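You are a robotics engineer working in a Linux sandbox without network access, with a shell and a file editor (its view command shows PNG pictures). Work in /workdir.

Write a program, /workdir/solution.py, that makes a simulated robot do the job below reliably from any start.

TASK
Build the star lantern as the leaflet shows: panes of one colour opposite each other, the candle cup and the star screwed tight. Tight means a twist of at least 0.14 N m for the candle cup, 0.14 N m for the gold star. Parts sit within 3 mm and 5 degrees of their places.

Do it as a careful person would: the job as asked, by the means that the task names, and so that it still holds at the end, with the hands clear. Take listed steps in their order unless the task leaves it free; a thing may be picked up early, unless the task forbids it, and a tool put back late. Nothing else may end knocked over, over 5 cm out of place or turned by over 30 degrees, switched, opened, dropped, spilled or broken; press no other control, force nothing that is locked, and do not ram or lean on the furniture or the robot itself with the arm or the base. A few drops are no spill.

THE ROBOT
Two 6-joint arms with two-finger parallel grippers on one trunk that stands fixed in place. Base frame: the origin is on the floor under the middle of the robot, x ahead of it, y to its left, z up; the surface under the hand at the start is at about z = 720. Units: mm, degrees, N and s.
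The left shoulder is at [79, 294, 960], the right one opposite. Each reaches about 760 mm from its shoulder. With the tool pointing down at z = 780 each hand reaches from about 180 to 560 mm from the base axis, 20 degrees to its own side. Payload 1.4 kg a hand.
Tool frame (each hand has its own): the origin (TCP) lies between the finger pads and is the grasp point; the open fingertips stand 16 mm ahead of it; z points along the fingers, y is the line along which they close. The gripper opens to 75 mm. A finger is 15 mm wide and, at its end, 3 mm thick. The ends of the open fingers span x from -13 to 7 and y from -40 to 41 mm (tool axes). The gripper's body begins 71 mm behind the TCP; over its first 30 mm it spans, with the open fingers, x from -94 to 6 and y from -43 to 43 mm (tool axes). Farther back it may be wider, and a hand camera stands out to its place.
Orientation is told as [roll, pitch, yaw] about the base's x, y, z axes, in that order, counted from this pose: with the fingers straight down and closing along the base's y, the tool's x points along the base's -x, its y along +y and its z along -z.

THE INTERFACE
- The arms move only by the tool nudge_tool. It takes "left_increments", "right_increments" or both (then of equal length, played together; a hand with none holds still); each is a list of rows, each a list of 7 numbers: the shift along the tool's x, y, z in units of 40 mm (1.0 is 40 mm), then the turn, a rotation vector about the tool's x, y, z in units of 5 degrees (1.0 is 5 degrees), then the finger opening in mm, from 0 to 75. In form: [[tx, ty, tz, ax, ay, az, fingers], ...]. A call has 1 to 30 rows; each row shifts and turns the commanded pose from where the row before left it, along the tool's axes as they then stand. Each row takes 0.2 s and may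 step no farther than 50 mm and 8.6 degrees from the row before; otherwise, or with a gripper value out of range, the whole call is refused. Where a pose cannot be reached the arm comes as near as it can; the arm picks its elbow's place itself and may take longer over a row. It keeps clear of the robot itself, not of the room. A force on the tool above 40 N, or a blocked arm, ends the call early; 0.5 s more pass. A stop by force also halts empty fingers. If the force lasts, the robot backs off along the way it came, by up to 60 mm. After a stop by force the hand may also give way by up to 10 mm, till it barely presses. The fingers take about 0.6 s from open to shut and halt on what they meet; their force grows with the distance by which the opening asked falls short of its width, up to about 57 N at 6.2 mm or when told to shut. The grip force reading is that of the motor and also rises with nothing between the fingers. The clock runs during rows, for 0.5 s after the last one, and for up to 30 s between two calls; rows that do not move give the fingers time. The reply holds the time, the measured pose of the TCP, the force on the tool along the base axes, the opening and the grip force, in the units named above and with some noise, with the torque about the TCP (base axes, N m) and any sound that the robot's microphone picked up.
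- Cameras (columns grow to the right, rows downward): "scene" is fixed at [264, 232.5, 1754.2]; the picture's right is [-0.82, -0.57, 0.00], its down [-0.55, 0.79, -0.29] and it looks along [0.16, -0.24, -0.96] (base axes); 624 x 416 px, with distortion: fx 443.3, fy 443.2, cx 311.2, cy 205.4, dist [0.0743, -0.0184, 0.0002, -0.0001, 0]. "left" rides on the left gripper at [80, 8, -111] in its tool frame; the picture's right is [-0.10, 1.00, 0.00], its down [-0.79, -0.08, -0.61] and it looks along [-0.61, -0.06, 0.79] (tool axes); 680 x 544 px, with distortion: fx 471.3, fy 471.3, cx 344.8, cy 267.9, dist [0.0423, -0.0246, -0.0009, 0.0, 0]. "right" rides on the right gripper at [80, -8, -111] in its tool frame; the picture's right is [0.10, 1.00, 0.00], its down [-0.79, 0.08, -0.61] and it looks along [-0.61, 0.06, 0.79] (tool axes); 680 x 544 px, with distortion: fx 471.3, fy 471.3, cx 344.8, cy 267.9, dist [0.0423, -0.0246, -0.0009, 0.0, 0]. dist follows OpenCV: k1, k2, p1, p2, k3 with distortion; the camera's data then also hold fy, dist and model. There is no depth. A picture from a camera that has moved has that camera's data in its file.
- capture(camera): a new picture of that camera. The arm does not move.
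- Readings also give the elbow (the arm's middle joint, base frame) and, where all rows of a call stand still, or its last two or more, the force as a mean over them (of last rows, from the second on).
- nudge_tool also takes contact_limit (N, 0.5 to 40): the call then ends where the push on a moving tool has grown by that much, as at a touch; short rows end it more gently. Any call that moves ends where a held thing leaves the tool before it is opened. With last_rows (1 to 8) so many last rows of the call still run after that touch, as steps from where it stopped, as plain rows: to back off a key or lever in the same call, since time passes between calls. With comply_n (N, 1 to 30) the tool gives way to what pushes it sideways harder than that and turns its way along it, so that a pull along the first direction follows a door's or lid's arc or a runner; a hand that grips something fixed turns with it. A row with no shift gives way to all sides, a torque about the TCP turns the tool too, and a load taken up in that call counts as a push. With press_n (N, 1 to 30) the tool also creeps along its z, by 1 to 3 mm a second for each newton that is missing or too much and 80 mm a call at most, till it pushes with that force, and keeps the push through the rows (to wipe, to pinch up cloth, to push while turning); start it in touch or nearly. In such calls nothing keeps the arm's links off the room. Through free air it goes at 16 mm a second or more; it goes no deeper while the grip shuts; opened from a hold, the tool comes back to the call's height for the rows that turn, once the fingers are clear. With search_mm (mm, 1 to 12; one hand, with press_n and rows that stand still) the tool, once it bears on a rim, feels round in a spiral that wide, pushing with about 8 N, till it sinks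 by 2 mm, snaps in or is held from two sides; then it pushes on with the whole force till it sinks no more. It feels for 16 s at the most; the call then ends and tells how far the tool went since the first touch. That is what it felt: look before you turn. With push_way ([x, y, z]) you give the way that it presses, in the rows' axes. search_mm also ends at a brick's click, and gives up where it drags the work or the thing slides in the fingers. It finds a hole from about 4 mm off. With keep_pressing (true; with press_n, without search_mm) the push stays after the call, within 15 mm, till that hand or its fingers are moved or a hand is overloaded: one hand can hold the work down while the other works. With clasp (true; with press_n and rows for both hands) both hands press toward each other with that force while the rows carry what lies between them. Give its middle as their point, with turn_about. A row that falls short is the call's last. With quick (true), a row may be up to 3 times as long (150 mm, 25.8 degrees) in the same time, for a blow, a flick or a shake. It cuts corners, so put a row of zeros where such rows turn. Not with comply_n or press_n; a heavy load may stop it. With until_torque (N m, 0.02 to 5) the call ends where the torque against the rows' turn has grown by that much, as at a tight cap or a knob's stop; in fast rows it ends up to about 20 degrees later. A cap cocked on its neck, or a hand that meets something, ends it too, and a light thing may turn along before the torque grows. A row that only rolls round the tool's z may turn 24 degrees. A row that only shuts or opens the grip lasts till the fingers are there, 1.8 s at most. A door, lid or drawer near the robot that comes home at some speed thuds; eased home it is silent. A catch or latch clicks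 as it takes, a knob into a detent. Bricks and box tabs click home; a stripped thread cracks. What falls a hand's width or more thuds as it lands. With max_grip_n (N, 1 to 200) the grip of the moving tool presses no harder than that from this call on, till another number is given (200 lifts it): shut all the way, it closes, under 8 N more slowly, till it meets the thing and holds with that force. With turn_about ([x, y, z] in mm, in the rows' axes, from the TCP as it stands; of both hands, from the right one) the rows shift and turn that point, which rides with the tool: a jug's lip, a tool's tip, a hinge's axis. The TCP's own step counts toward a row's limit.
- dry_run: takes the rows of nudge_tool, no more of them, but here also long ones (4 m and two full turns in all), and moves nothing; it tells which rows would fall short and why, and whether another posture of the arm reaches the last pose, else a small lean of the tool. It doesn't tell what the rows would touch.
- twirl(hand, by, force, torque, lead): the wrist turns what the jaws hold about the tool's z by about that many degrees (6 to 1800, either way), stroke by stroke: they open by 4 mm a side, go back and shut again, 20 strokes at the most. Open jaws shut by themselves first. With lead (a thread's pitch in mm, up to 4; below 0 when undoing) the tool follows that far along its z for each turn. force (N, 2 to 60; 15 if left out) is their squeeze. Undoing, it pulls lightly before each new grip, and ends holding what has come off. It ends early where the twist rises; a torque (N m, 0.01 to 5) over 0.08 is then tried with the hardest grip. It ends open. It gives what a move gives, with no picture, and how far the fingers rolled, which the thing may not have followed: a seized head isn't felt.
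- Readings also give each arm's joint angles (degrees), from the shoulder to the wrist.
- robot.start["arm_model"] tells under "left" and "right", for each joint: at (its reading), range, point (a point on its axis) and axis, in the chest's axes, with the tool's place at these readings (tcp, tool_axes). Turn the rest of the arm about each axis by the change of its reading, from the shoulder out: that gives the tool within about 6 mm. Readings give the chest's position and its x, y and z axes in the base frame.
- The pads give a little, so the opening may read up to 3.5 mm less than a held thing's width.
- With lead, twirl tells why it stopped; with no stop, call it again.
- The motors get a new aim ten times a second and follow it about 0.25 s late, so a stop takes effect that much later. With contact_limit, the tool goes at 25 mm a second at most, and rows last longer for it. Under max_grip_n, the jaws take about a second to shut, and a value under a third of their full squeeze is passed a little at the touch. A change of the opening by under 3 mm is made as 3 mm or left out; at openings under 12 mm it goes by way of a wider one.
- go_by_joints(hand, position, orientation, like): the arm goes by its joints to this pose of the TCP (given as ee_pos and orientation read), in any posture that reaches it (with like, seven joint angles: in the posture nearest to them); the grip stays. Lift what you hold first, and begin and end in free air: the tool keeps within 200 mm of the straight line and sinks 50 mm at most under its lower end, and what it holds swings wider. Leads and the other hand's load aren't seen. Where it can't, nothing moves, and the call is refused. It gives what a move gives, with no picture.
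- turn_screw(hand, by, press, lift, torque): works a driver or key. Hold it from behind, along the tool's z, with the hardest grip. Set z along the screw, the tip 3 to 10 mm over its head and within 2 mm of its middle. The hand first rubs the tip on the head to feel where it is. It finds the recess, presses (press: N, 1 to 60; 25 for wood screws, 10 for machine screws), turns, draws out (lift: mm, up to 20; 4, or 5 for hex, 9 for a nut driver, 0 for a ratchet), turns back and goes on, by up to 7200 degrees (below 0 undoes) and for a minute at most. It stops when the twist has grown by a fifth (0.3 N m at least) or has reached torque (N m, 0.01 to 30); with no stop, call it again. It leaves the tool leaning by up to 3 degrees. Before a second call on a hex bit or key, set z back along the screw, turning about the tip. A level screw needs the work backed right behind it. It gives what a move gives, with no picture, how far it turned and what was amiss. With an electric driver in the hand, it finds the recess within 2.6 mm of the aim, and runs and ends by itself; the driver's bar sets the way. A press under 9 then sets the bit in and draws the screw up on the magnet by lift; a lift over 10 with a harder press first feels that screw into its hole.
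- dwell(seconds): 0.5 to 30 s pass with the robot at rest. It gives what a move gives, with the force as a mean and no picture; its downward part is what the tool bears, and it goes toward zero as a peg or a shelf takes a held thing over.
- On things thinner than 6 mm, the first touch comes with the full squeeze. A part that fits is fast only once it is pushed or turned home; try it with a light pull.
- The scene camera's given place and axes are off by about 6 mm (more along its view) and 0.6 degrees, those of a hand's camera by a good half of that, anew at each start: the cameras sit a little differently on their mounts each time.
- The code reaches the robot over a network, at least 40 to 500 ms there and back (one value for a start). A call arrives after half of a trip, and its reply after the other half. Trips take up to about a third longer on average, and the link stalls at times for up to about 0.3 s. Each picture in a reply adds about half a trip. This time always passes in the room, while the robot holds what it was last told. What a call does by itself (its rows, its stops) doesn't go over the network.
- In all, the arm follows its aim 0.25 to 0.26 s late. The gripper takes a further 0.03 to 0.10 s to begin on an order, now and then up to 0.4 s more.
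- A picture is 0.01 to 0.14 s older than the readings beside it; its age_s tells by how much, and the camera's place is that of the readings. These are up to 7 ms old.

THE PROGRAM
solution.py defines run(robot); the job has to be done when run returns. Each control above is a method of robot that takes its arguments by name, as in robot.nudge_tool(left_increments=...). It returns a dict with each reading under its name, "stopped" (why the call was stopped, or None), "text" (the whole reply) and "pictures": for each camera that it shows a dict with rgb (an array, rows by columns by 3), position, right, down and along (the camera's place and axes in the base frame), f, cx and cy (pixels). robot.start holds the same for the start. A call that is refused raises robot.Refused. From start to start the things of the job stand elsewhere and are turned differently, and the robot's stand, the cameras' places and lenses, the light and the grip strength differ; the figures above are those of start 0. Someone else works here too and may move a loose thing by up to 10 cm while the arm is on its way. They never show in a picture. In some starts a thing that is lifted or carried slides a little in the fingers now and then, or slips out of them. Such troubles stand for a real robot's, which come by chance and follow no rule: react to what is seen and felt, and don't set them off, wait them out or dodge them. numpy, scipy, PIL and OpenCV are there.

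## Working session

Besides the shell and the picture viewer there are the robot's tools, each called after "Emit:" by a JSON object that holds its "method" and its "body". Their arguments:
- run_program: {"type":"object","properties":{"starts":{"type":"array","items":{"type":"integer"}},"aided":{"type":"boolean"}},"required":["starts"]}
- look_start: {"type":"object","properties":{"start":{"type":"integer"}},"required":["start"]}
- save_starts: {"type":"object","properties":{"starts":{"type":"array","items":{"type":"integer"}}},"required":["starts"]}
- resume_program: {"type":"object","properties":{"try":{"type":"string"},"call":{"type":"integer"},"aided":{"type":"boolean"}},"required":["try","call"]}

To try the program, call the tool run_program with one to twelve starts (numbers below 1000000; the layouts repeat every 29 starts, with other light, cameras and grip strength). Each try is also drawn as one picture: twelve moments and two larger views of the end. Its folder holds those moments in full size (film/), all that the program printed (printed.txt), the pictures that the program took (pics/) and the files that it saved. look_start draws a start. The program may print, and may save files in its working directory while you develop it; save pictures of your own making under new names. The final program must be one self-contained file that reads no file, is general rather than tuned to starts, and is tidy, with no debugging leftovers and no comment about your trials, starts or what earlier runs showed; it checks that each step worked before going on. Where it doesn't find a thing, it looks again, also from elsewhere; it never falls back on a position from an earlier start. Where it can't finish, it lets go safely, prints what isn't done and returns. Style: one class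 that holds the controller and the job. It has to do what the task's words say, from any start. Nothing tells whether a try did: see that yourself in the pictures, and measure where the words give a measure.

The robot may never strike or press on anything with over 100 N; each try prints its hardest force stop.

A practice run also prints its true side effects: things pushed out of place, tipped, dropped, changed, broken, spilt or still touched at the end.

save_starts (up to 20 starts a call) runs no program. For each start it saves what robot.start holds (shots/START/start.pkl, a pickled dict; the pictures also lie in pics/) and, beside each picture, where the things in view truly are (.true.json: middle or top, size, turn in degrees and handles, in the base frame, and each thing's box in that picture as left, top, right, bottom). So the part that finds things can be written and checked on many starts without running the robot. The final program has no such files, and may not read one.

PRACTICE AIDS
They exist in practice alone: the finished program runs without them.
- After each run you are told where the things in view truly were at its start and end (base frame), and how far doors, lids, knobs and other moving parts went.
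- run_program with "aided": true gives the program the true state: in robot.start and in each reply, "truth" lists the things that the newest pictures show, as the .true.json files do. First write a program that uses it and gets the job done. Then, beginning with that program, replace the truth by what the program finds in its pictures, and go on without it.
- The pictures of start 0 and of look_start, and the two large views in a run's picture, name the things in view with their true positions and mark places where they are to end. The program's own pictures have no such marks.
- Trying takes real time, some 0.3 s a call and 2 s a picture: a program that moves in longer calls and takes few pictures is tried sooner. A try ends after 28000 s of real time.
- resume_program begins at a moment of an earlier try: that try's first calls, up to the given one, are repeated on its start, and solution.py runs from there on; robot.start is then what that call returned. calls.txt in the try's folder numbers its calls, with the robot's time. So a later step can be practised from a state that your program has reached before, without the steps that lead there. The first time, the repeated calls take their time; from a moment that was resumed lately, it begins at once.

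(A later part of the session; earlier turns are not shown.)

```bash
cd /workdir; wc -l src/*; cat src/f_fit*
```

```text
    62 src/a_const.py
   139 src/a_head.py
   130 src/a_parts.py
    33 src/b0_init.py
   182 src/b_arm.py
    45 src/b_kin.py
   150 src/b_plan.py
   293 src/c_look.py
   219 src/c_vision.py
    86 src/d_survey.py
   168 src/e_choose.py
   174 src/e_grip.py
   295 src/f_fit.py
    77 src/f_screw.py
   152 src/f_steps.py
     4 src/z_run.py
  2209 total

    # ---------------------------------------------------------------- fitting a part

    def seat_now(self, seat, supports):
        """A seat of the base's frame, shifted and turned by as much as the parts that bear it stand off their own.

        With None for its supports, the seat is a fixed one in the robot's frame.
        """
        seat = seat if supports is None else self.base.pose @ seat
        if not supports:
            return seat
        due = [square(5, seat[2, 3], *(self.base.pose @ body.seat)[:2, 3]) for body in supports]
        real = np.concatenate([placed(body.pose @ inverse(self.base.pose @ body.seat), top) for body, top in zip(supports, due)])
        due = np.concatenate(due)
        old, new = (points - points.mean(0) for points in (due, real))
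        turn = np.degrees(np.arctan2(np.cross(old, new)[:, 2].sum(), (old * new).sum()))
        return pose(real.mean(0)) @ spun(turn) @ pose(-due.mean(0)) @ seat

    def loosen(self, supports):
        """Allows for the play of the base in its brackets, and of some parts on their seats."""
        supports = supports or []
        self.base.guess = moved(self.board.pose, np.clip(difference(self.base.pose, self.board.pose), -1.2, 1.2))
        self.base.spread = spread((0.6, 0.6, 0.03), (0.03, 0.03, 0.5))
        for body in supports:
            body.guess = self.base.pose @ body.seat
            body.spread = spread(0.3, (0.5, 0.5, 1)) if body.kind == 'post' else spread((0.8, 0.8, 0.3), (0.2, 0.2, 0.8))
        return [self.base, *supports]

    def observe(self, arm, supports, before, shaken=0):
        """Measures the held part, and what it is to be fitted to, with both hands' cameras. Gives the other hand's view.

        An earlier measurement is taken in, if there is one. A pane's own camera sees too little of it,
        but it is known to lie flat between the fingers.
        """
        part, views = arm.held, [self.look(self.other(arm))]
        if part.kind != 'pane':
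            views.append(self.look(arm))
        part.guess, part.spread = part.pose, self.held_spread(arm)
        if before:
            part.guess = self.forward(arm, arm.joints) @ before.grasp
            part.spread = 3 * (before.doubt + shaken) + spread(0.25, 0.1)
        elif part.kind == 'pane':
            normal, up = np.sign(arm.grasp[1, 1]) * Y, unit(arm.grasp[:3, 2] * (1, 0, 1))
            part.guess = self.tool(arm) @ pose(arm.grasp[:3, 3] * (1, 0, 1), np.c_[np.cross(normal, up), normal, up])
            part.spread = part.spread + spread(1.5, 0.15)
        expected = part.pose
        self.measure(views, part, self.loosen(supports))
        if part.score < 0.5:
            part.guess, part.spread = expected, 16 * self.held_spread(arm)
            self.measure(views, part, self.loosen(supports))
        if part.score < 0.45 or part.marks < 25:
            part.pose = expected
            raise Setback(f'the {part.kind} is not seen in the hand')
        for body in self.loosen(supports):
            body.missed = body.score < 0.25 and body.marks > 60
            if body.missed:
                raise Setback(f'the {body.kind} is not as it was left')
        arm.grasp = inverse(self.tool(arm)) @ part.pose
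        if part.kind == 'post' and part.pose[:3, 0] @ expected[:3, 0] < 0.7:
            raise Setback('the grooves of the post face another way')
        return views[0]

    def over_mouth(self, arm, mouth, gap):
        """The tool pose from which the shoulder alone swings the held part into a mouth, and the weights of a miss there.

        From high up, a pane's swing has to lead between the posts' tenons first.
        """
        goal = self.reach(arm, mouth @ inverse(arm.grasp))
        if np.isnan(goal).any():
            raise Setback(f'the seat of the {arm.held.kind} is out of reach with this grip')
        swing = self.jacobian(arm, goal, mouth[:3, 3])[:, 1]
        above, along_swing = self.tool(arm, goal + gap / swing[2] * np.eye(6)[1]), np.eye(6)
        along_swing[:2, 2] = -swing[:2] / swing[2]
        if arm.held.kind == 'pane' and mouth[2, 3] > self.base.pose[2, 3] + 100:
            above = moved(above, (11 if gap > 14 else -1) * (along_swing[:3, 2] @ mouth[:3, 0]) * mouth[:3, 0])
        return above, self.tolerance(arm.held) @ along_swing

    def line_up(self, arm, mouth, supports, before, gap, enough=1.4):
        """Measures the held part and corrects it in turn, till it is ready to swing in. Gives the last measurement."""
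        part = arm.held
        for attempt in range(7):
            view = self.observe(arm, supports, before)
            above, weights = self.over_mouth(arm, self.seat_now(mouth, supports), gap)
            miss = np.linalg.norm(weights @ difference(above @ arm.grasp, part.pose)) - 0.3 * attempt
            if miss < enough or attempt == 6:
                return Record(grasp=inverse(self.forward(arm, arm.joints)) @ part.pose, doubt=part.doubt, view=view,
                              ready=miss < enough)
            self.aim(arm, above, (above @ arm.grasp)[:3, 3], weights, 8)

    def bring(self, arm, mouth, supports):
        """Carries the held part over where it meets the lantern and lines it up, as seen from one side or two.

        A pane is watched face on and then edge on.
        """
        part, way, before = arm.held, HANDLING[arm.held.kind], None
        place, pane = self.seat_now(mouth, supports), part.kind == 'pane'
        self.travel(arm, self.reach(arm, lifted(place, way.hover) @ inverse(arm.grasp)))
        view = self.look(arm)
        part.guess, part.spread = part.pose, self.held_spread(arm)
        part.doubt = part.spread
        if not pane:
            self.measure([view], part, self.loosen(supports))
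            part.pose = part.guess
        for enough, heading in ((3, np.cross(Z, place[:3, 0])), (1.4, place[:3, 0])):
            if before is None or pane or self.vagueness(part) > 0.5:
                part.spread = 3 * part.doubt
                watched = self.watch(self.other(arm), part.pose[:3, 3] + 10 * Z, [part],
                                     avoid=[before.view] if before else [], heading=heading if pane else None)
                if not (watched or before or supports is None):
                    raise Setback(f'there is no place to watch the {part.kind} from')
            before = self.line_up(arm, mouth, supports, before, way.gap, enough)
        if pane and before.ready:
            self.swing(arm, self.height_over(part, mouth, supports) - 7)
        return before

    def height_over(self, part, seat, supports):
        return part.pose[2, 3] - self.seat_now(seat, supports)[2, 3]

    def wiggles(self, arm, size):
        """Turns of single joints, to and fro, that shift the held part's foot sideways by about some millimetres."""
        part, band, turns = arm.held, self.band(arm, arm.joints), []
        effects = self.jacobian(arm, arm.joints, part.pose[:3, 3]) * np.array([1, 1, 1, 0.3, 0.3, 1.5])[:, None]
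        across = unit(np.cross(Z, part.pose[:3, 0]))
        for direction in [across] if part.kind == 'pane' else [across, part.pose[:3, 0]]:
            gains = np.abs(direction @ effects[:3])
            joint = (gains / (np.linalg.norm(effects, axis=0) + 0.3) * (1, 0, 0, 1, 1, 1)).argmax()
            turn = (band[joint] + min(size / gains[joint], 2.5)) * np.eye(6)[joint]
            turns += [share * turn for share in (0.6, 0.8, 1, 1, -0.5, -0.7, -0.85, -1, -1, 0.6, 0)]
        return turns

    def swing(self, arm, depth, more=(), level=None):
        """Lowers or lifts the held part with the shoulder alone. Till below some level, it goes on by more (depth, wiggle)."""
        part, shoulder = arm.held, np.eye(6)[1]
        rate = -self.jacobian(arm, arm.joints, part.pose[:3, 3])[2, 1]
        start, band = self.resting(arm, arm.joints), np.sign(depth) * self.band(arm, arm.joints)[1]
        turn = 0.8 * band
        for beyond, size in ((0, 0), *more):
            turns = np.linspace(turn, band + (depth + beyond) / rate, 3 if size else 2 + int(abs(depth) / 3))
            aims = [start + turn * shoulder for turn in turns]
            self.play(arm, aims + [aims[-1] + wiggle for wiggle in (self.wiggles(arm, size) if size else (0, 0))])
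            self.check_hold(arm)
            turn = turns[-1]
            if more and part.pose[2, 3] < level:
                return

    def press(self, arm, force, point, steps=4):
        """Leans the joints' aims so that a point on the tool bears on what it touches with a force."""
        lean, band = self.lean(arm, arm.joints, force, point), self.band(arm, arm.joints)
        goal = self.resting(arm, arm.joints) + lean + np.clip(lean, -band, band)
        return self.play(arm, np.linspace(arm.aimed, goal, steps + 1)[1:])

    def swing_in(self, arm, mouth, supports, before):
        """Swings the lined up part down. Tells whether its foot has gone into its hole or grooves, or over its pegs.

        A part that goes in deep tells by the readings; with a leaning pane or a thread it takes a look. A pane is not
        wiggled, as the loose posts would only follow it.
        """
        part, level, lean = arm.held, self.seat_now(mouth, supports)[2, 3], np.arccos(min(mouth[2, 2], 1))
        depth, shallow, felt, seen = part.pose[2, 3] - level, lean > 0.05 or part.kind in THREADED, 0, 2.2
        if part.kind == 'pane' and supports:
            dip = min((4.1 - 2.9 * np.cos(lean)) / np.tan(lean + 0.01) - 1.45 * np.sin(lean), 4)
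            felt, seen = 0.8 * dip, 0.75 * dip - 0.85
            self.swing(arm, depth + 7.5)
        else:
            self.swing(arm, depth + (6 if shallow else 8), ((3, 2.5), (7, 4.5)), level - (4.5 if shallow else 6))
        if level - part.pose[2, 3] > 6 and not shallow:
            return True
        if level - part.pose[2, 3] < felt:
            return False
        try:
            self.observe(arm, supports, before, spread(0.8, 0.4))
        except Setback:
            return False
        off = (part.pose - self.seat_now(mouth, supports))[:3, 3]
        return off[2] < -seen and abs(off @ mouth[:3, 0]) < 3 and abs(off @ mouth[:3, 1]) < 3.5

    def in_grooves(self, arm, posts):
        """Whether the held pane reaches into the grooves of both its posts. It pushes aside a post whose groove it has missed."""
        pane, watcher, laps = arm.held, self.other(arm), []
        across, leaning = unit(np.cross(Z, pane.pose[:3, 0])), pane.pose[2, 2] < 0.995
        doubt = spread(0.3, 0.4 + 1.6 * np.abs(across))
        for post in posts:
            post.spread = doubt
        if not self.watch(watcher, placed(self.base.pose, 135 * Z) + (pane.pose - self.base.pose)[:3, 3] * (1, 1, 0), posts,
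                          heading=across):
            return True
        view = self.observe(arm, posts, None) if leaning else self.look(watcher, posts)
        for post in posts:
            upright = post.pose = post.guess = self.base.pose @ post.seat
            post.spread = doubt
            self.measure([view], post)
            laps.append(54 - abs(placed(inverse(pane.pose) @ (post.pose if post.score > 0.45 else upright), 142 * Z)[0]))
            post.pose = upright
        return min(laps) > 1 if leaning else sum(laps) > 4

    def enter(self, arm, mouth, supports):
        """Gets the held part's foot in. Where it is held up, it is lifted and tried again a little to one side."""
        part, way = arm.held, HANDLING[arm.held.kind]
        for sides in ((0, 0.5, -0.6), (0, -0.6, 0.8), (0, 1.3, -1.3)):
            before = self.bring(arm, mouth, supports)
            for number, side in enumerate(sides * int(before.ready)):
                if number or part.kind == 'pane':
                    gap = np.clip(self.height_over(part, mouth, supports), 4, 11 if part.kind == 'pane' else 8)
                    before = self.line_up(arm, mouth @ pose(side * Y), supports, before, gap)
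                if before.ready and self.swing_in(arm, mouth, supports, before):
                    return
                self.swing(arm, self.height_over(part, mouth, supports) - 8)
                before.doubt = before.doubt + spread(0.4, 0.2)
            self.swing(arm, self.height_over(part, mouth, supports) - way.hover)
        raise Setback(f'the {part.kind} does not go in')

    def lower(self, arm, berth):
        """Lowers the held part from its mouth to where it is let go, setting it right at times. Tells whether it got there."""
        part, goal = arm.held, berth @ inverse(arm.grasp)
        height, weights = part.pose[2, 3] - berth[2, 3], np.diag([1, 0.8, 0.15, 1, 1, 0.8]) @ self.in_axes(berth)
        for rise in [*np.arange(height - 18, 12, -28), 0]:
            self.slide(arm, lifted(goal, rise))
            arrived = part.pose[2, 3] - berth[2, 3] < rise + 9
            if rise == 0 or not arrived:
                return arrived
            self.aim(arm, lifted(goal, rise), part.pose[:3, 3], weights, 3)

    def tip_up(self, arm):
        """Opens the fingers round a pane that leans in the mouths of its grooves, and eases it upright with one of them."""
        pane, tool, arm.held = arm.held, lifted(self.tool(arm), -3), None
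        self.relax(arm)
        foot, outward = pane.pose[:3, 3], -unit(pane.pose[:3, 2] * (1, 1, 0))
        lean, side = np.arccos(pane.pose[2, 2]), -np.sign(tool[:3, 1] @ outward)
        wrist = (tool @ inverse(FLANGE))[:3, 3]
        tools = np.array([pose(wrist) @ spun(yaw) @ pose(-wrist) @ tool for yaw in np.arange(-40, 40, 0.25)])
        for opening, share in ((14, 0.9), (22, 0.7), (32, 0.45), (44, 0.2), (44, 0)):
            tips = (tools @ np.array([(x, side * opening / 2, 14, 1) for x in (8.5, -3)]).T)[:, :3].transpose(0, 2, 1) - foot
            misses = np.abs((tips @ outward + tips[..., 2] * np.tan(share * lean)).max(1) + 1.5)
            arm.opening = opening
            self.slide(arm, tools[misses.argmin()], 0.3)
        self.play(arm, [arm.aimed] * 3)
        self.slide(arm, lifted(self.tool(arm), 20))

    def claim(self, arm, places):
        """Keeps the other arm out of the room that this one needs to take its part to some places and let go."""
        tools = places @ inverse(arm.grasp)
        soon = self.reach(arm, np.r_[tools, tools @ pose(-STAND_OFF * Z)])
        arm.soon = soon[self.leeway(soon) > 0]

    def fit_in(self, arm, seat, plan, supports):
        """Puts the held part on its seat and lets go."""
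        part = arm.held
        self.claim(arm, self.base.pose @ seat @ np.array([plan.mouth, plan.berth]))
        self.enter(arm, seat @ plan.mouth, supports)
        berth, leaning = self.seat_now(seat @ plan.berth, supports), plan.berth[2, 2] < 0.999
        arrived = leaning or self.lower(arm, berth)
        if part.kind == 'pane' and not (arrived and self.in_grooves(arm, supports)):
            for rise in np.linspace(part.pose[2, 3] - berth[2, 3], (plan.mouth - plan.berth)[2, 3] + 25, 5)[1:]:
                self.slide(arm, lifted(berth @ inverse(arm.grasp), rise))
            raise Setback('the pane has missed its grooves')
        if leaning:
            self.tip_up(arm)
        else:
            if plan.berth[2, 3] == 0:
                self.press(arm, -4 * Z, part.pose[:3, 3])
            self.let_go(arm)
        arm.soon = []
        self.check_seat(arm, part, seat @ plan.turn, supports)

    def sits(self, part, seat, supports, views):
        """Whether some views show a part in its place, within the play of its seat, and what bears it unshaken."""
        part.pose = part.guess = lifted(self.seat_now(seat, supports), part.gap)
        part.spread = spread((1, 1, 2), (0.7, 0.7, 15 if part.kind == 'star' else 3))
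        self.measure(views, part, self.loosen(supports))
        off = np.abs(difference(part.pose, part.guess))
        return (part.score > 0.45 and part.marks > 20 and off[:3].max() < 2.5 and off[3:5 + (part.kind == 'post')].max() < 4
                and all(body.score > 0.42 for body in supports if body.marks > 50))

    def check_again(self, arm, part, supports):
        """Lets a part that was seated prove it anew."""
        seat, part.seat, part.carrier = part.seat, None, None
        self.base.riders = [rider for rider in self.base.riders if rider is not part]
        self.check_seat(arm, part, seat, supports)

    def check_seat(self, arm, part, seat, supports):
        """Looks whether a part that has been let go sits in its place. If so, it belongs to the lantern from now on."""
        part.shape, part.pose = SHAPES.get('seated ' + part.kind, part.shape), self.seat_now(seat, supports)
        views, used = [self.look(each, [part]) for each in self.arms], []
        for watcher in [arm, self.other(arm)] * 2 + [None]:
            if self.sits(part, seat, supports, views):
                part.seat, part.carrier, part.firm, part.missed = seat, self.base, True, False
                self.base.riders.append(part)
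                return
            if watcher:
                part.pose, part.spread = part.guess, spread(2, 2)
                self.watch(watcher, placed(part.pose, 1.5 * part.shape.middle * Z), [part], (215, 270, 330), used, 1.5)
                views = [self.look(watcher, [part])]
                used += views
        part.shape, part.firm = SHAPES[part.kind], False
        raise Setback(f'the {part.kind} is not on its seat')
```

```bash
cd /workdir; cat src/f_steps* src/f_screw* src/z_run*
```

```text
    # ---------------------------------------------------------------- the job

    def make_sure(self, parts):
        """Gives the part that is in a hand, or else those of some parts that are still spare, each of them found."""
        spare = [arm.held for arm in self.arms if arm.held] or [part for part in parts if part.seat is None]
        for part in spare:
            if part.pose is None or not (part.firm or self.inspect(part)):
                self.locate(part)
        return [part for part in spare if self.on_lantern(part)] or spare

    def fetch(self, plan):
        """Gets the part of a plan into the hand, and sets it down again if the plan is a detour."""
        arm, part = plan.arm, plan.part
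        part.pose = part.pose @ plan.taken
        if arm.held:
            arm.grasp = arm.grasp @ plan.taken
        else:
            self.take(arm, part, plan.grip)
        if plan.place is not None:
            self.set_down(arm, plan.place)

    def install(self, parts, seat, supports=()):
        """Puts one of some parts on a seat, by way of the board if it has to be gripped anew. Gives that part."""
        for _ in range(4):
            plan = self.plan(self.make_sure(parts), self.base.pose @ seat)
            self.fetch(plan)
            if plan.place is None:
                self.fit_in(plan.arm, seat, plan, supports)
                return plan.part
        raise Setback(f'no grip on the {parts[0].kind} suits its seat')

    def screw_on(self, part, supports):
        if part.seat is None:
            self.install([part], SEATS[part.kind], supports)
        self.screw(part, supports)

    def lay_ready(self, part):
        plan = self.plan_ahead(self.make_sure([part])[0])
        if plan:
            self.fetch(plan)
        self.put_back()

    def post_at(self, turn):
        """The post in a corner of the base. It is put there if there is none, and looked at anew if a picture has missed it."""
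        seat = spun(turn) @ SEATS['post']
        for post in self.posts:
            if post.seat is not None and np.linalg.norm((post.seat - seat)[:2, 3]) < 10:
                if post.missed and not any(arm.held for arm in self.arms):
                    self.check_again(self.arms[int(seat[1, 3] < 0)], post, [])
                return post
        return self.install(self.posts, seat)

    def put_pane(self, colour, turn):
        posts = [self.post_at(turn + 90), self.post_at(turn + 180)]
        self.install([pane for pane in self.panes if pane.colour == colour], spun(turn) @ SEATS['pane'], posts)

    def last_look(self):
        """Makes sure that roof and star have stayed in their places."""
        for arm in self.arms:
            self.roof.spread = self.star.spread = spread(2, 2)
            self.watch(arm, self.roof.pose[:3, 3] + 50 * Z, [self.roof, self.star], (270, 330))
        views = [self.look(arm, [self.roof, self.star]) for arm in self.arms]
        if not all(self.sits(part, part.seat, [self.frame], views) for part in (self.roof, self.star)):
            raise Setback('roof and star are not seen in their places')

    def steps(self):
        """The steps of the leaflet, each with its name."""
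        posts = (('far right', 0), ('far left', 90), ('near right', -90), ('near left', 180))
        panes = (('far', 'red', -90), ('near', 'red', 90), ('left', 'green', 0), ('right', 'green', 180))
        return [
            ('finding the parts', self.survey),
            ('the candle cup', lambda: self.install([self.cup], SEATS['cup'])),
            ('screwing the cup tight', lambda: self.screw_on(self.cup, [])),
            ('the candle', lambda: self.install([self.candle], SEATS['candle'])),
            ('laying the gold star ready', lambda: self.lay_ready(self.star)),
            *[(f'the {name} post', partial(self.post_at, turn)) for name, turn in posts],
            *[(f'the {name} {colour} pane', partial(self.put_pane, colour, turn)) for name, colour, turn in panes],
            ('the top frame', lambda: self.install([self.frame], SEATS['frame'], self.posts)),
            ('the roof', lambda: self.install([self.roof], SEATS['roof'], [self.frame])),
            ('the gold star', lambda: self.install([self.star], SEATS['star'], [self.roof])),
            ('screwing the star tight', lambda: self.screw_on(self.star, [self.roof])),
            ('the last look', self.last_look),
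        ]

    def attempt(self, action):
        """Runs an action. Tells whether it went without a setback."""
        try:
            action()
            return True
        except (Setback, self.robot.Refused) as setback:
            self.report(f'Setback: {setback}')
            return False
        finally:
            for arm in self.arms:
                arm.soon = []

    @staticmethod
    def report(words):
        print(words)

    def park(self, arm):
        if np.abs(arm.joints - arm.home).max() > 3:
            self.travel(arm, arm.home)

    def go_home(self):
        """Takes the empty hands out of the way, the one that is farther from the lantern first. A full one goes if it has to."""
        arms = sorted(self.arms, key=lambda arm: -np.linalg.norm((self.tool(arm) - self.base.pose)[:2, 3]))
        for arm in arms:
            if not arm.held and not self.attempt(partial(self.park, arm)):
                self.park(self.other(arm))
                self.park(arm)

    def put_back(self):
        """Puts a part that is in a hand down on the board or into its rack."""
        for arm in self.arms:
            if arm.held:
                take, = self.ways_to_take([arm.held])
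                self.fetch(self.detour([arm.held], [take], [(take.scores, take.turns)] * 2))

    def persist(self, step):
        """Repeats a step after each setback, with choices that vary more and more. Tells whether it got done.

        After every second setback, a part that is in a hand is put back, to be gripped anew.
        """
        for number in range(10):
            self.unrest = 0.1 * number
            done = self.attempt(step)
            if self.board:
                self.attempt(self.go_home)
            if done:
                return True
            if number % 2:
                self.attempt(self.put_back)
        return False

    def give_up(self, undone):
        """Puts back what the hands hold, takes them away and says what is left to do."""
        self.persist(self.put_back)
        for arm in self.arms:
            if arm.held and not self.attempt(partial(self.set_down, arm, arm.held.origin)) and arm.held:
                self.attempt(partial(self.let_go, arm))
        if self.board:
            self.attempt(self.go_home)
        self.report('Not done: ' + ', '.join(undone) + '.')

    def build(self):
        steps = self.steps()
        for number, (_, step) in enumerate(steps):
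            if not self.persist(step):
                return self.give_up([name for name, _ in steps[number:]])
        self.report('The lantern is built.')

    # ---------------------------------------------------------------- screwing

    def way_to_turn(self, part):
        """The arm, the grip and the headings that give the longest stroke round a part."""
        yaws, ways = np.arange(180, -180, -10), []
        for arm, (number, (height, tilt)) in itertools.product(self.arms, enumerate(THREADED[part.kind].grips)):
            tools = np.array([held_at(part.pose[:3, 3] + height * Z, yaw, tilt) for yaw in yaws])
            scores = self.ease(arm, tools, HANDLING[part.kind].width, [-4], self.obstacles(arm, [part], partner=False))
            for count in range(3, 12):
                runs = sliding_window_view(scores, count).min(1)
                ways.append((runs.max() + 0.25 * count - 0.1 * number, arm, held_at(height * Z, 0, tilt),
                             yaws[runs.argmax()], yaws[runs.argmax() + count - 1]))
        score, *way = max(ways, key=lambda entry: entry[0])
        if score == -np.inf:
            raise Setback(f'no arm can turn the {part.kind}')
        return way

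    def gap_under(self, arm, part, supports):
        """Measures how far a threaded part still stands above its seat. If it is not seen there, it is looked for."""
        views, seat = [self.look(each, [part]) for each in self.arms], part.seat
        part.guess, part.spread = part.pose, spread((0.6, 0.6, 1), (0.5, 0.5, 25 if part.kind == 'star' else 0.1))
        self.measure(views, part, self.loosen(supports))
        if part.score < 0.4:
            self.check_again(arm, part, supports)
            raise Setback(f'the {part.kind} is hard to see on its stud')
        part.gap = part.pose[2, 3] - self.seat_now(seat, supports)[2, 3]
        return part.gap

    def arc(self, arm, part, grip, start, end):
        """The joint path on which a grip goes round a part from one heading to another."""
        postures = self.reach(arm, np.array([pose(part.pose[:3, 3]) @ spun(yaw) @ grip for yaw in np.linspace(start, end, 24)]))
        return np.r_[[arm.joints], postures[1:][np.isfinite(postures[1:]).all(1)]]

    def stroke(self, arm, part, grip, headings, limits):
        """Grips a part and turns it from heading to heading, until the twist twice passes its limit. Gives the twists."""
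        tool, twists = pose(part.pose[:3, 3]) @ spun(headings[0]) @ grip, []
        self.aim(arm, tool, tool[:3, 3], np.diag([0.5, 0.7, 0.5, 0.5, 0.5, 0.5]) @ self.in_axes(tool), 5)
        self.fingers(arm, 0, TURNING_SQUEEZE)
        heading, over = headings[0], 0
        for goal, limit in zip(headings[1:], limits):
            goal = heading - 4 if over else goal
            self.follow(arm, self.arc(arm, part, grip, heading, goal), 0.7, False,
                        (-THREADED[part.kind].push * Z, part.pose[:3, 3]))
            heading = goal
            twists.append(self.reply[arm.name + '_wrist_torque'][2])
            over = over + 1 if twists[-1] > limit else 0
            if over == 2:
                break
        self.relax(arm)
        self.fingers(arm, HANDLING[part.kind].width + SPARE)
        self.play(arm, [arm.aimed] * 2)
        part.pose = part.pose @ spun(heading - headings[0])
        self.follow(arm, self.arc(arm, part, grip, heading, headings[0]), learn=False)
        return np.array(twists), over == 2

    def screw(self, part, supports):
        """Turns a part down its thread. Near the end it goes in short steps, until it resists with well over the twist asked.

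        The first stroke tells what the arm's own friction adds to the twist that is read.
        """
        arm, grip, first, last = self.way_to_turn(part)
        width, steps = HANDLING[part.kind].width, np.linspace(first, last, (first - last) // 13 + 2)
        arm.soon = self.arc(arm, part, grip, first, last)[1::7]
        self.come_up(arm, pose(part.pose[:3, 3]) @ spun(first) @ grip, width)
        self.watch(self.other(arm), part.pose[:3, 3], [part])
        gap = self.gap_under(arm, part, supports)
        self.fingers(arm, width + SPARE)
        limits = self.stroke(arm, part, grip, steps, np.inf + steps)[0] + TIGHT
        for number, turned in enumerate(range(first - last, 2500, first - last)):
            gap = self.gap_under(arm, part, supports) if gap < 2.4 or number % 3 == 0 else gap - 1.25 * (first - last) / 360
            near = gap < 1.4 or turned + first - last > 1000
            if self.stroke(arm, part, grip, steps if near else (first, last), limits if near else [np.inf])[1] and gap < 1.2:
                self.slide(arm, self.tool(arm) @ pose(-STAND_OFF * Z))
                arm.soon = []
                return
        raise Setback(f'the {part.kind} does not get tight')


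def run(robot):
    LanternBuilder(robot).build()
```

```bash
cd /workdir; cat src/a_head.py src/a_const.py src/a_parts.py src/b0_init.py
```

```text
"""Builds the star lantern with two soft arms, guided by edge models fitted to camera pictures.

Units are mm, degrees, N and s. Poses are 4x4 matrices. Every part has its origin at the middle of its foot.
"""
import itertools
from functools import partial
from types import SimpleNamespace as Record

import cv2
import numpy as np
from numpy.lib.stride_tricks import sliding_window_view
from scipy.sparse.csgraph import dijkstra
from scipy.spatial import ConvexHull
from scipy.spatial.transform import Rotation

cv2.setNumThreads(1)

X, Y, Z = np.eye(3)
DOWN = np.diag([-1.0, 1.0, -1.0])
SQUARE = np.array([(1, 1), (-1, 1), (-1, -1), (1, -1)], float)


def unit(vectors):
    return vectors / np.maximum(np.linalg.norm(vectors, axis=-1, keepdims=True), 1e-9)


def rotation(vector):
    return cv2.Rodrigues(np.radians(np.asarray(vector, float)))[0]


def pose(position=(0, 0, 0), axes=np.eye(3)):
    matrix = np.eye(4)
    matrix[:3, :3], matrix[:3, 3] = axes, position
    return matrix


def spun(angle, axis=Z):
    return pose(axes=rotation(angle * np.asarray(axis, float)))


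def inverse(matrix):
    return np.linalg.inv(matrix)


def placed(matrix, points):
    return np.asarray(points, float) @ matrix[:3, :3].T + matrix[:3, 3]


def difference(new, old):
    """The shift and the turn, in base axes, that take one pose to another."""
    relative = new[:3, :3] @ old[:3, :3].T
    return np.r_[new[:3, 3] - old[:3, 3], np.degrees(cv2.Rodrigues(relative)[0].ravel())]


def moved(matrix, change):
    change = np.r_[change, np.zeros(6 - len(change))]
    return pose(matrix[:3, 3] + change[:3], rotation(change[3:]) @ matrix[:3, :3])


def lifted(matrix, height):
    return pose(height * Z) @ matrix


def held_at(position, yaw, tilt, side=0):
    """A tool pose: fingers down, tipped forward by tilt and then swung round by yaw."""
    return pose(position, rotation(yaw * Z) @ rotation(-tilt * Y) @ rotation(side * X) @ DOWN)


def ramp(values, low, high):
    return np.clip((values - low) / (high - low), 0, 1)


def spread(shift, turn):
    return np.diag(np.r_[np.ones(3) * shift, np.ones(3) * turn] ** 2)


def rectangle(x0, x1, y0, y1, z):
    return np.array([(x1, y1, z), (x0, y1, z), (x0, y0, z), (x1, y0, z)], float)


def square(half, z, x=0, y=0):
    return rectangle(x - half, x + half, y - half, y + half, z)


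def circle(radius, z, count=20):
    angles = np.arange(count) * 2 * np.pi / count
    return np.c_[radius * np.cos(angles), radius * np.sin(angles), np.full(count, z)]


def loop(corners):
    return list(zip(corners, np.roll(corners, -1, axis=0)))


def cage(bottom, top):
    return loop(bottom) + loop(top) + list(zip(bottom, top))


def block(x0, x1, y0, y1, z0, z1):
    return np.r_[rectangle(x0, x1, y0, y1, z0), rectangle(x0, x1, y0, y1, z1)]


def pillar(half, z0, z1, x=0, y=0):
    return np.r_[square(half, z0, x, y), square(half, z1, x, y)]


def drum(radius, z0, z1):
    return np.r_[circle(radius, z0, 10), circle(radius, z1, 10)]


def faces(corners):
    """Fourteen planes (normal, distance), some perhaps repeated, that bound the convex hull of some corners."""
    planes = ConvexHull(corners).equations * [1, 1, 1, -1]
    return np.resize(planes[np.unique(planes.round(2) + 0.0, axis=0, return_index=True)[1]], (14, 4))


def filling(corners):
    """The corners of a convex solid and a coarse grid of points in it."""
    ticks = [np.linspace(low, high, int((high - low) / 15) + 2) for low, high in zip(corners.min(0), corners.max(0))]
    grid, planes = np.stack(np.meshgrid(*ticks), -1).reshape(-1, 3), faces(corners)
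    return np.r_[corners, grid[(grid @ planes[:, :3].T - planes[:, 3]).max(1) < 0.5]]


def shape(edges=(), solids=(), rods=(), **more):
    """Edges and round walls (radius, foot, top) show in pictures; convex solids hide and obstruct."""
    boxes = [block(*np.c_[solid.min(0), solid.max(0)].ravel()) for solid in solids]
    cloud = np.concatenate([filling(solid) for solid in solids]) if 'colour' in more else None
    return Record(edges=np.array(edges, float).reshape(-1, 2, 3), rods=rods, boxes=np.reshape(boxes, (-1, 8, 3)),
                  planes=np.reshape([faces(solid) for solid in solids], (-1, 14, 4)), solids=solids, cloud=cloud, **more)


def solids_of(bodies):
    """The planes and bounding corners of some bodies' solids in the base frame, widened by each body's blur."""
    planes, boxes = [], []
    for body in bodies:
        normals = body.shape.planes[..., :3] @ body.pose[:3, :3].T
        distances = body.shape.planes[..., 3] + normals @ body.pose[:3, 3] + getattr(body, 'blur', 0)
        planes.append(np.dstack([normals, distances]))
        boxes.append(placed(body.pose, body.shape.boxes))
    return np.concatenate(planes), np.concatenate(boxes)


# The arm: each joint's plane of turning and its offset from the joint before, and the tool on the last one.
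HINGES = [(0, 1), (2, 0), (2, 0), (2, 0), (1, 2), (0, 1)]
LINKS = np.array([(0, 0, 0), (20, 0, 0), (0, 0, 264), (245, 0, 60), (0, 0, -74), (0, 0, 0)], float)
FLANGE = pose((-44, 0, -166.35), DOWN)
LOWEST, HIGHEST = np.array([-140, -80, -58, -175, -86, -115]), np.array([140, 112, 82, -5, 86, 115])
FRICTION, LOAD_FRICTION = np.array([0.52, 0.05, 0.5, 0.62, 0.72, 0.8]), np.array([0, 1.5, 0.55, 0.5, 0.6, 0])
BACKLASH, THROW = np.array([0.065, 0.02, 0.02, 0.02, 0.03, 0.03]), np.array([0.25, 360, 360, 360, 360, 360])
SAG = np.array([0, 0.2, 0.15, 0.07, 0.35, 0])
STIFFNESS = np.radians([80e3, 80e3, 80e3, 12e3, 12e3, 12e3])

# How far the true arm may be from its readings: stand, joint offsets, sag under load, play under load, free play.
ARM_DOUBT = np.array([11, 8, 3, 0.2, 0.2, 0.4, 0.8, 0.8, 1.0, 2.2, 2.2, 2.2, 0, 0.5, 0.5, 0.6, 0.5, 0.2,
                      0, 0, 0, 0.3, 0.4, 0.3, 0.15, 0.1, 0.1, 0.2, 0.3, 0.35])

# A finger's outline as its own camera sees it, with y counted from the finger's inner face.
FINGER_OUTLINE = np.array([(9.3, 24.1, -56.5), (8.6, 15.8, -34.5), (8.1, 7.6, -13.7), (8, 5.1, 0.7), (7.8, 3, 13.5),
                           (7.8, 0.2, 12.5), (-2.6, 0.2, 12.7), (-13.9, 0.3, 1.1), (-24.5, 0.8, -11.4),
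                           (-41.9, 2.1, -30.7)])
# Its cross sections: z, far edge x, thickness.
FINGER_SECTIONS = np.array([(14, -3, 3), (-14, -27, 8), (-35, -48, 16), (-60, -88, 26), (-70, -88, 27)], float)


def finger_shape(sign):
    cuts = [rectangle(far, 8.5, 0, sign * thickness, z) for z, far, thickness in FINGER_SECTIONS]
    return shape(solids=[np.r_[a, b] for a, b in zip(cuts, cuts[1:])])


def finger_balls():
    """Balls (x, y, z, radius) that fill a finger."""
    balls = []
    for z in (12.5, 7, 1, -6, -14, -23, -33, -45, -58):
        far, thickness = (np.interp(-z, -FINGER_SECTIONS[:, 0], FINGER_SECTIONS[:, n]) for n in (1, 2))
        radius = thickness / 2
        count = int((8.5 - far) / (thickness + 4)) + 2
        balls += [(x, radius, z, radius) for x in np.linspace(8.5 - radius, far + radius, count)]
    return np.array(balls)


FINGERS = {sign: finger_shape(sign) for sign in (-1, 1)}
FINGER_BALLS = finger_balls()
PALM = shape(solids=[block(-94, 10, -66, 66, -101, -62)])

# Solids and balls of the links, by the frame that they ride on: shoulder, elbow, wrist pitch, tool.
LINK_SHAPES = {
    0: shape(solids=[block(-45, 45, -42, 42, -40, 310)]),
    1: shape(solids=[block(-20, 275, -32, 32, 25, 95)]),
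    2: shape(solids=[block(-32, 70, -34, 34, -40, 32), block(30, 102, -30, 30, -104, -40)]),
    4: shape(solids=[block(-94, 10, -45, 45, -101, -61), drum(30, -196, -101) + (-44, 0, 0),
                     block(-20, 100, -10, 10, -132, -118), block(72, 106, -24, 24, -140, -104)]),
}
LINK_BALLS = {
    1: np.array([(x, 0, 60, 46) for x in range(0, 241, 40)], float),
    2: np.array([(0, 0, 0, 48), (40, 0, -20, 42), (55, 0, -74, 39), (80, 0, -74, 39)], float),
    4: np.array([(x, y, -83, 20) for x in (-76, -53, -31, -9) for y in (-27, 0, 27)]
                + [(-44, 0, z, 32) for z in (-115, -140, -166)] + [(x, 0, -125, 10) for x in (0, 20, 40, 60)]
                + [(88, y, -121, 22) for y in (-6, 6)], float),
}

STAND_OFF = 45
SPARE = 16


def board_shape():
    """The board with its racks, holders and corner brackets. Its origin lies under the middle of the base."""
    racks = [block(-148, -112, 176, 404, 0, 13.7), block(-175, -65, -400.3, -209.3, 0, 19.9)]
    edges = loop(rectangle(-214.8, 124.8, -419.8, 419.8, 0))
    edges += [edge for rack in racks for edge in cage(rack[:4], rack[4:])]
    edges += [edge for radius in (12.5, 18.1) for edge in loop(circle(radius, 7) + (-159.8, -139.8, 0))]
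    solids = racks + [drum(18, 0, 7) + (-160, -140, 0), pillar(2.5, 0, 6, -80, -140), block(-215, 125, -420, 420, -9, 0)]
    for signs in SQUARE:
        corners = np.array([(66, 36), (75.7, 36), (75.7, 75.7), (36, 75.7), (36, 66)]) * signs
        top = np.c_[corners, np.full(5, 7.7)]
        edges += loop(top)[:4] + loop(top * (1, 1, 0))[:4]
        solids += [block(top[2, 0], end[0], top[2, 1], end[1], 0, 8) for end in top[::4]]
    return shape(edges, solids)


def plate_edges(hole):
    holes = [edge for corner in 50 * SQUARE for z in (0.3, 17.7) for edge in loop(square(hole, z, *corner))]
    return cage(square(64.9, 0.3), square(64.9, 17.7)) + holes


def post_shape():
    """A post with tenons at both ends and grooves in its -x and +y faces."""
    edges = cage(square(9.9, 14), square(9.9, 142)) + cage(square(5, 1), square(5, 155))
    for side in (-2.05, 2.05):
        edges += [((-9.9, side, 14), (-9.9, side, 142)), ((side, 9.9, 14), (side, 9.9, 142))]
    return shape(edges, [pillar(9.9, 14, 142), pillar(5, 0.5, 155.5)], colour='post', middle=78)


def star_shape():
    angles, radii = np.arange(10) * np.pi / 5, np.tile([22, 9.5], 5)
    rim, hubs = np.c_[radii * np.sin(angles), 0 * angles, 33 + radii * np.cos(angles)], [(0, 5, 33), (0, -5, 33)]
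    edges = loop(rim) + loop(circle(12.9, 1.2)) + loop(circle(12.9, 14.8))
    edges += [(corner, hub) for corner in rim[::2] for hub in hubs]
    points = [np.r_[rim[[n - 1, n, n + 1]], hubs] for n in range(0, 10, 2)]
    return shape(edges, [drum(13, 0.5, 15.5)] + points, [(12.9, 1.2, 14.8)], colour='brass', middle=22)


def pane_shape(seated=False):
    """A pane. Once it is seated, only its top shows well."""
    corners = block(-44, 44, -1.45, 1.45, 0, 127)
    return shape(loop(corners[4:]) if seated else cage(corners[:4], corners[4:]), [corners], colour='glass', middle=63.5)


SHAPES = {
    'board': board_shape(),
    'base': shape(plate_edges(5.5) + loop(circle(3, 27, 8)), [pillar(64.9, 0, 17.7), drum(3, 17, 27)], [(3, 18, 27)],
                  colour='wood', middle=9),
    'cup': shape(loop(circle(16, 0.2)) + loop(circle(16, 29.8)) + loop(circle(13, 29.8)), [drum(16, 0, 29.8)],
                 [(16, 0, 30)], colour='brass', middle=15),
    'candle': shape(loop(circle(11, 0)) + loop(circle(11, 68.5)), [drum(11, 0, 68.5), drum(7, 68, 72), drum(1, 72, 80)],
                    [(11, 0, 68.5)], colour='wax', middle=36),
    'post': post_shape(),
    'pane': pane_shape(),
    'seated pane': pane_shape(True),
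    'frame': shape(plate_edges(5.8) + cage(square(35.2, 0.3), square(35.2, 17.7)),
                   [placed(spun(90 * n), block(35.2, 64.9, -64.9, 64.9, 0.3, 17.7)) for n in range(4)],
                   colour='wood', middle=9),
    'roof': shape(cage(square(72.4, 12), square(14.9, 47)) + cage(square(14.9, 47), square(14.9, 69))[4:]
                  + loop(circle(3, 77.5, 8)),
                  [np.r_[square(72.4, 10), square(72.4, 12), square(14.9, 47)], pillar(14.9, 47, 69),
                   pillar(34, 0, 10), drum(3, 69, 77.5)], [(3, 69, 77.5)], colour='tin', middle=30),
    'star': star_shape(),
}

# Room to keep out of, in the board's frame: the table, the leaflet behind the board and what lies beside it.
SURROUNDINGS = shape(solids=[block(-900, 600, -1200, 1200, -200, -9), block(-20, 500, -800, -445, -9, 135),
                             np.r_[rectangle(138, 600, -330, 330, -9), rectangle(215, 600, -330, 330, 300)]])

# The racks: where a part stands in each socket, how deep that is, and the turns in which it fits.
RACKS = {'post': Record(sockets=[pose((-130, 200 + 60 * n, 0)) for n in range(4)], depth=14, turns=4),
         'pane': Record(sockets=[pose((-120, -225 - 52 * n, 0)) for n in range(4)], depth=20, turns=1)}


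def handling(kind, width, spots, yaws, tilts, turns, best_tilt, backs=(0,), lift=30, gap=5, hover=22, falls=(), shallow=0.03,
             **more):
    """The grips on a part (tool poses in its frame), how handy each is, and the turns that leave the part alike."""
    planes = solids_of([Record(shape=PALM, pose=np.eye(4), blur=3)] + [
        Record(shape=form, pose=pose(sign * (width / 2 + 1.5) * Y)) for sign, form in FINGERS.items()])[0]
    grips, merits = [], []
    for spot, yaw, tilt, back in itertools.product(spots, yaws, tilts, backs):
        grip = held_at(spot, yaw, tilt) @ pose(-back * Z)
        points = placed(inverse(grip), SHAPES[kind].cloud)
        if (planes[..., :3] @ points.T - planes[..., 3:]).max(1).min() > 0:
            grips.append(grip)
            merits.append(-abs(tilt - best_tilt) / 150 - 0.3 * spots.index(spot) / (len(spots) + 3) - shallow * back)
    return Record(width=width, grips=np.array(grips), merits=np.array(merits), turns=np.array(turns), lift=lift, gap=gap,
                  hover=hover, falls=list(falls), **more)


def all_round(count):
    return [spun(360 * n / count) for n in range(count)]


def heights(*values):
    return [(0, 0, value) for value in values]


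# The lift clears a part's rack, the entry is how far above its seat a part first meets the lantern, and the
# slack (shifts and turns in its own axes) is how far it may be off there. The part is brought to the hover and
# lined up at the gap, both counted from there. The stances are the ways in which it comes to rest: its tip,
# its roll and the height of its middle. The falls are further stances, after a drop or on the board's edge.
HANDLING = {
    'cup': handling('cup', 32, heights(21, 25), [0], range(-40, 131, 5), all_round(24), 35, weight=0.4, entry=9,
                    slack=(0.5, 0.5, 2.5, 1.2, 1.2, 30), stances=[(0, 0, 15)], falls=[(90, 0, 16)]),
    'candle': handling('candle', 22, heights(52, 58), [0], range(-40, 91, 10), all_round(24), 35, (0, 6), weight=0.25,
                       entry=16, slack=(0.8, 0.8, 2.5, 2, 2, 30), stances=[(0, 0, 36)], falls=[(90, 0, 11)]),
    'post': handling('post', 20, heights(112, 128, 95), range(0, 360, 90), range(-90, 91, 10),
                     [np.eye(4), pose(156 * Z) @ spun(180, unit(Y - X))], 35, (0, 8), weight=0.3, lift=34, entry=14,
                     slack=(0.65, 0.65, 2.5, 1.2, 1.2, 1.5), stances=[(90, 0, 10), (90, 180, 10)]),
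    'pane': handling('pane', 3, [(x, 0, z) for z in (110, 102, 118) for x in (0, 15, -15)], [0], range(-90, 96, 5), all_round(2),
                     60, weight=0.4, lift=40, entry=128, gap=19, hover=28, slack=(0.8, 0.45, 2.5, 1.2, 0.8, 0.4), stances=[]),
    'frame': handling('frame', 30, [(x, y, z) for z in (17, 20) for x in (0, 10, -10) for y in (50, -50)], [0],
                      range(-40, 61, 10), all_round(4), 30, weight=1.0, entry=14, gap=6,
                      slack=(0.65, 0.65, 2.5, 0.8, 0.8, 0.5), stances=[(0, 0, 9)]),
    'roof': handling('roof', 30, heights(62, 66), [0], range(-50, 101, 5), all_round(4), 35, weight=1.5, entry=10, gap=6,
                     slack=(0.6, 0.6, 2.5, 1, 1, 0.8), stances=[(0, 0, 30)]),
    'star': handling('star', 26, heights(12, 17, 6), (0, 60, 75, 90, 105, 120), range(-140, 151, 10), all_round(2), 80, (0, 5, 9),
                     shallow=0.09, weight=0.3, entry=9, slack=(0.5, 0.5, 2.5, 1.2, 1.2, 30), stances=[(0, 0, 22), (105, 11, 9.8)],
                     falls=[(105, -11, 9.8), (90, 10, 8), (90, -10, 8), (110, 25, 12), (110, -25, 12)]),
}

# Where each part belongs in the base's frame. Posts and panes are given by the turn about the base's middle.
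SEATS = {'cup': pose(18 * Z), 'candle': pose(32 * Z), 'post': pose((50, -50, 4)), 'pane': pose((0, 50, 18)),
         'frame': pose(146 * Z), 'roof': pose(154 * Z), 'star': pose(223 * Z)}

# The parts that are screwed on: the heights and tilts of the grips that may turn them, and the push that steadies them.
TURNING_SQUEEZE, TIGHT = 28, 0.22
THREADED = {'cup': Record(grips=[(23, 35), (23, 45), (24, 53), (23, 20)], push=2), 'star': Record(grips=[(12.5, 80), (13, 88)], push=4)}


class Setback(Exception):
    """A step has gone wrong and has to be begun again."""


class LanternBuilder:
    """Drives the robot through the steps of the leaflet."""

    def __init__(self, robot):
        self.robot = robot
        self.random = np.random.default_rng(0)
        self.arms = [self.arm_of('left', 1), self.arm_of('right', -1)]
        self.things, self.greys, self.unrest = [], {}, 0
        self.board = self.base = self.scene_pose = None
        self.read(robot.start)
        for arm in self.arms:
            self.find_mount(arm, self.view_of(robot.start['pictures'][arm.name], arm.name))

    def arm_of(self, name, side):
        points = np.array(self.robot.start['arm_model'][name]['point']) + self.robot.start['chest position']
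        return Record(name=name, side=side, foot=np.r_[points[0, :2], points[1, 2]], joints=np.zeros(6), motors=np.zeros(6),
                      home=np.array([38.0 * side, -12, 14, -28, 0, 0]), opening=75, squeeze=15, held=None, grasp=None,
                      grasp_doubt=None, aimed=None, soon=[], stop=None, adrift=False,
                      errors=np.zeros(30), doubt=np.diag(ARM_DOUBT ** 2), mount=None, mount_score=-1, lens=None,
                      wear=np.ones(6), kick=np.tile([1.4, 1.15, 1.15, 1.1, 1.2, 1.15], (2, 1)))

    def add(self, kind, where=None):
        part = Record(kind=kind, shape=SHAPES[kind], colour=getattr(SHAPES[kind], 'colour', None), pose=where, guess=where,
                      spread=spread(1, 1), firm=where is not None, origin=where, seat=None, riders=[], carrier=None,
                      gap=4 * (kind in THREADED), missed=False)
        self.things.append(part)
        return part
```

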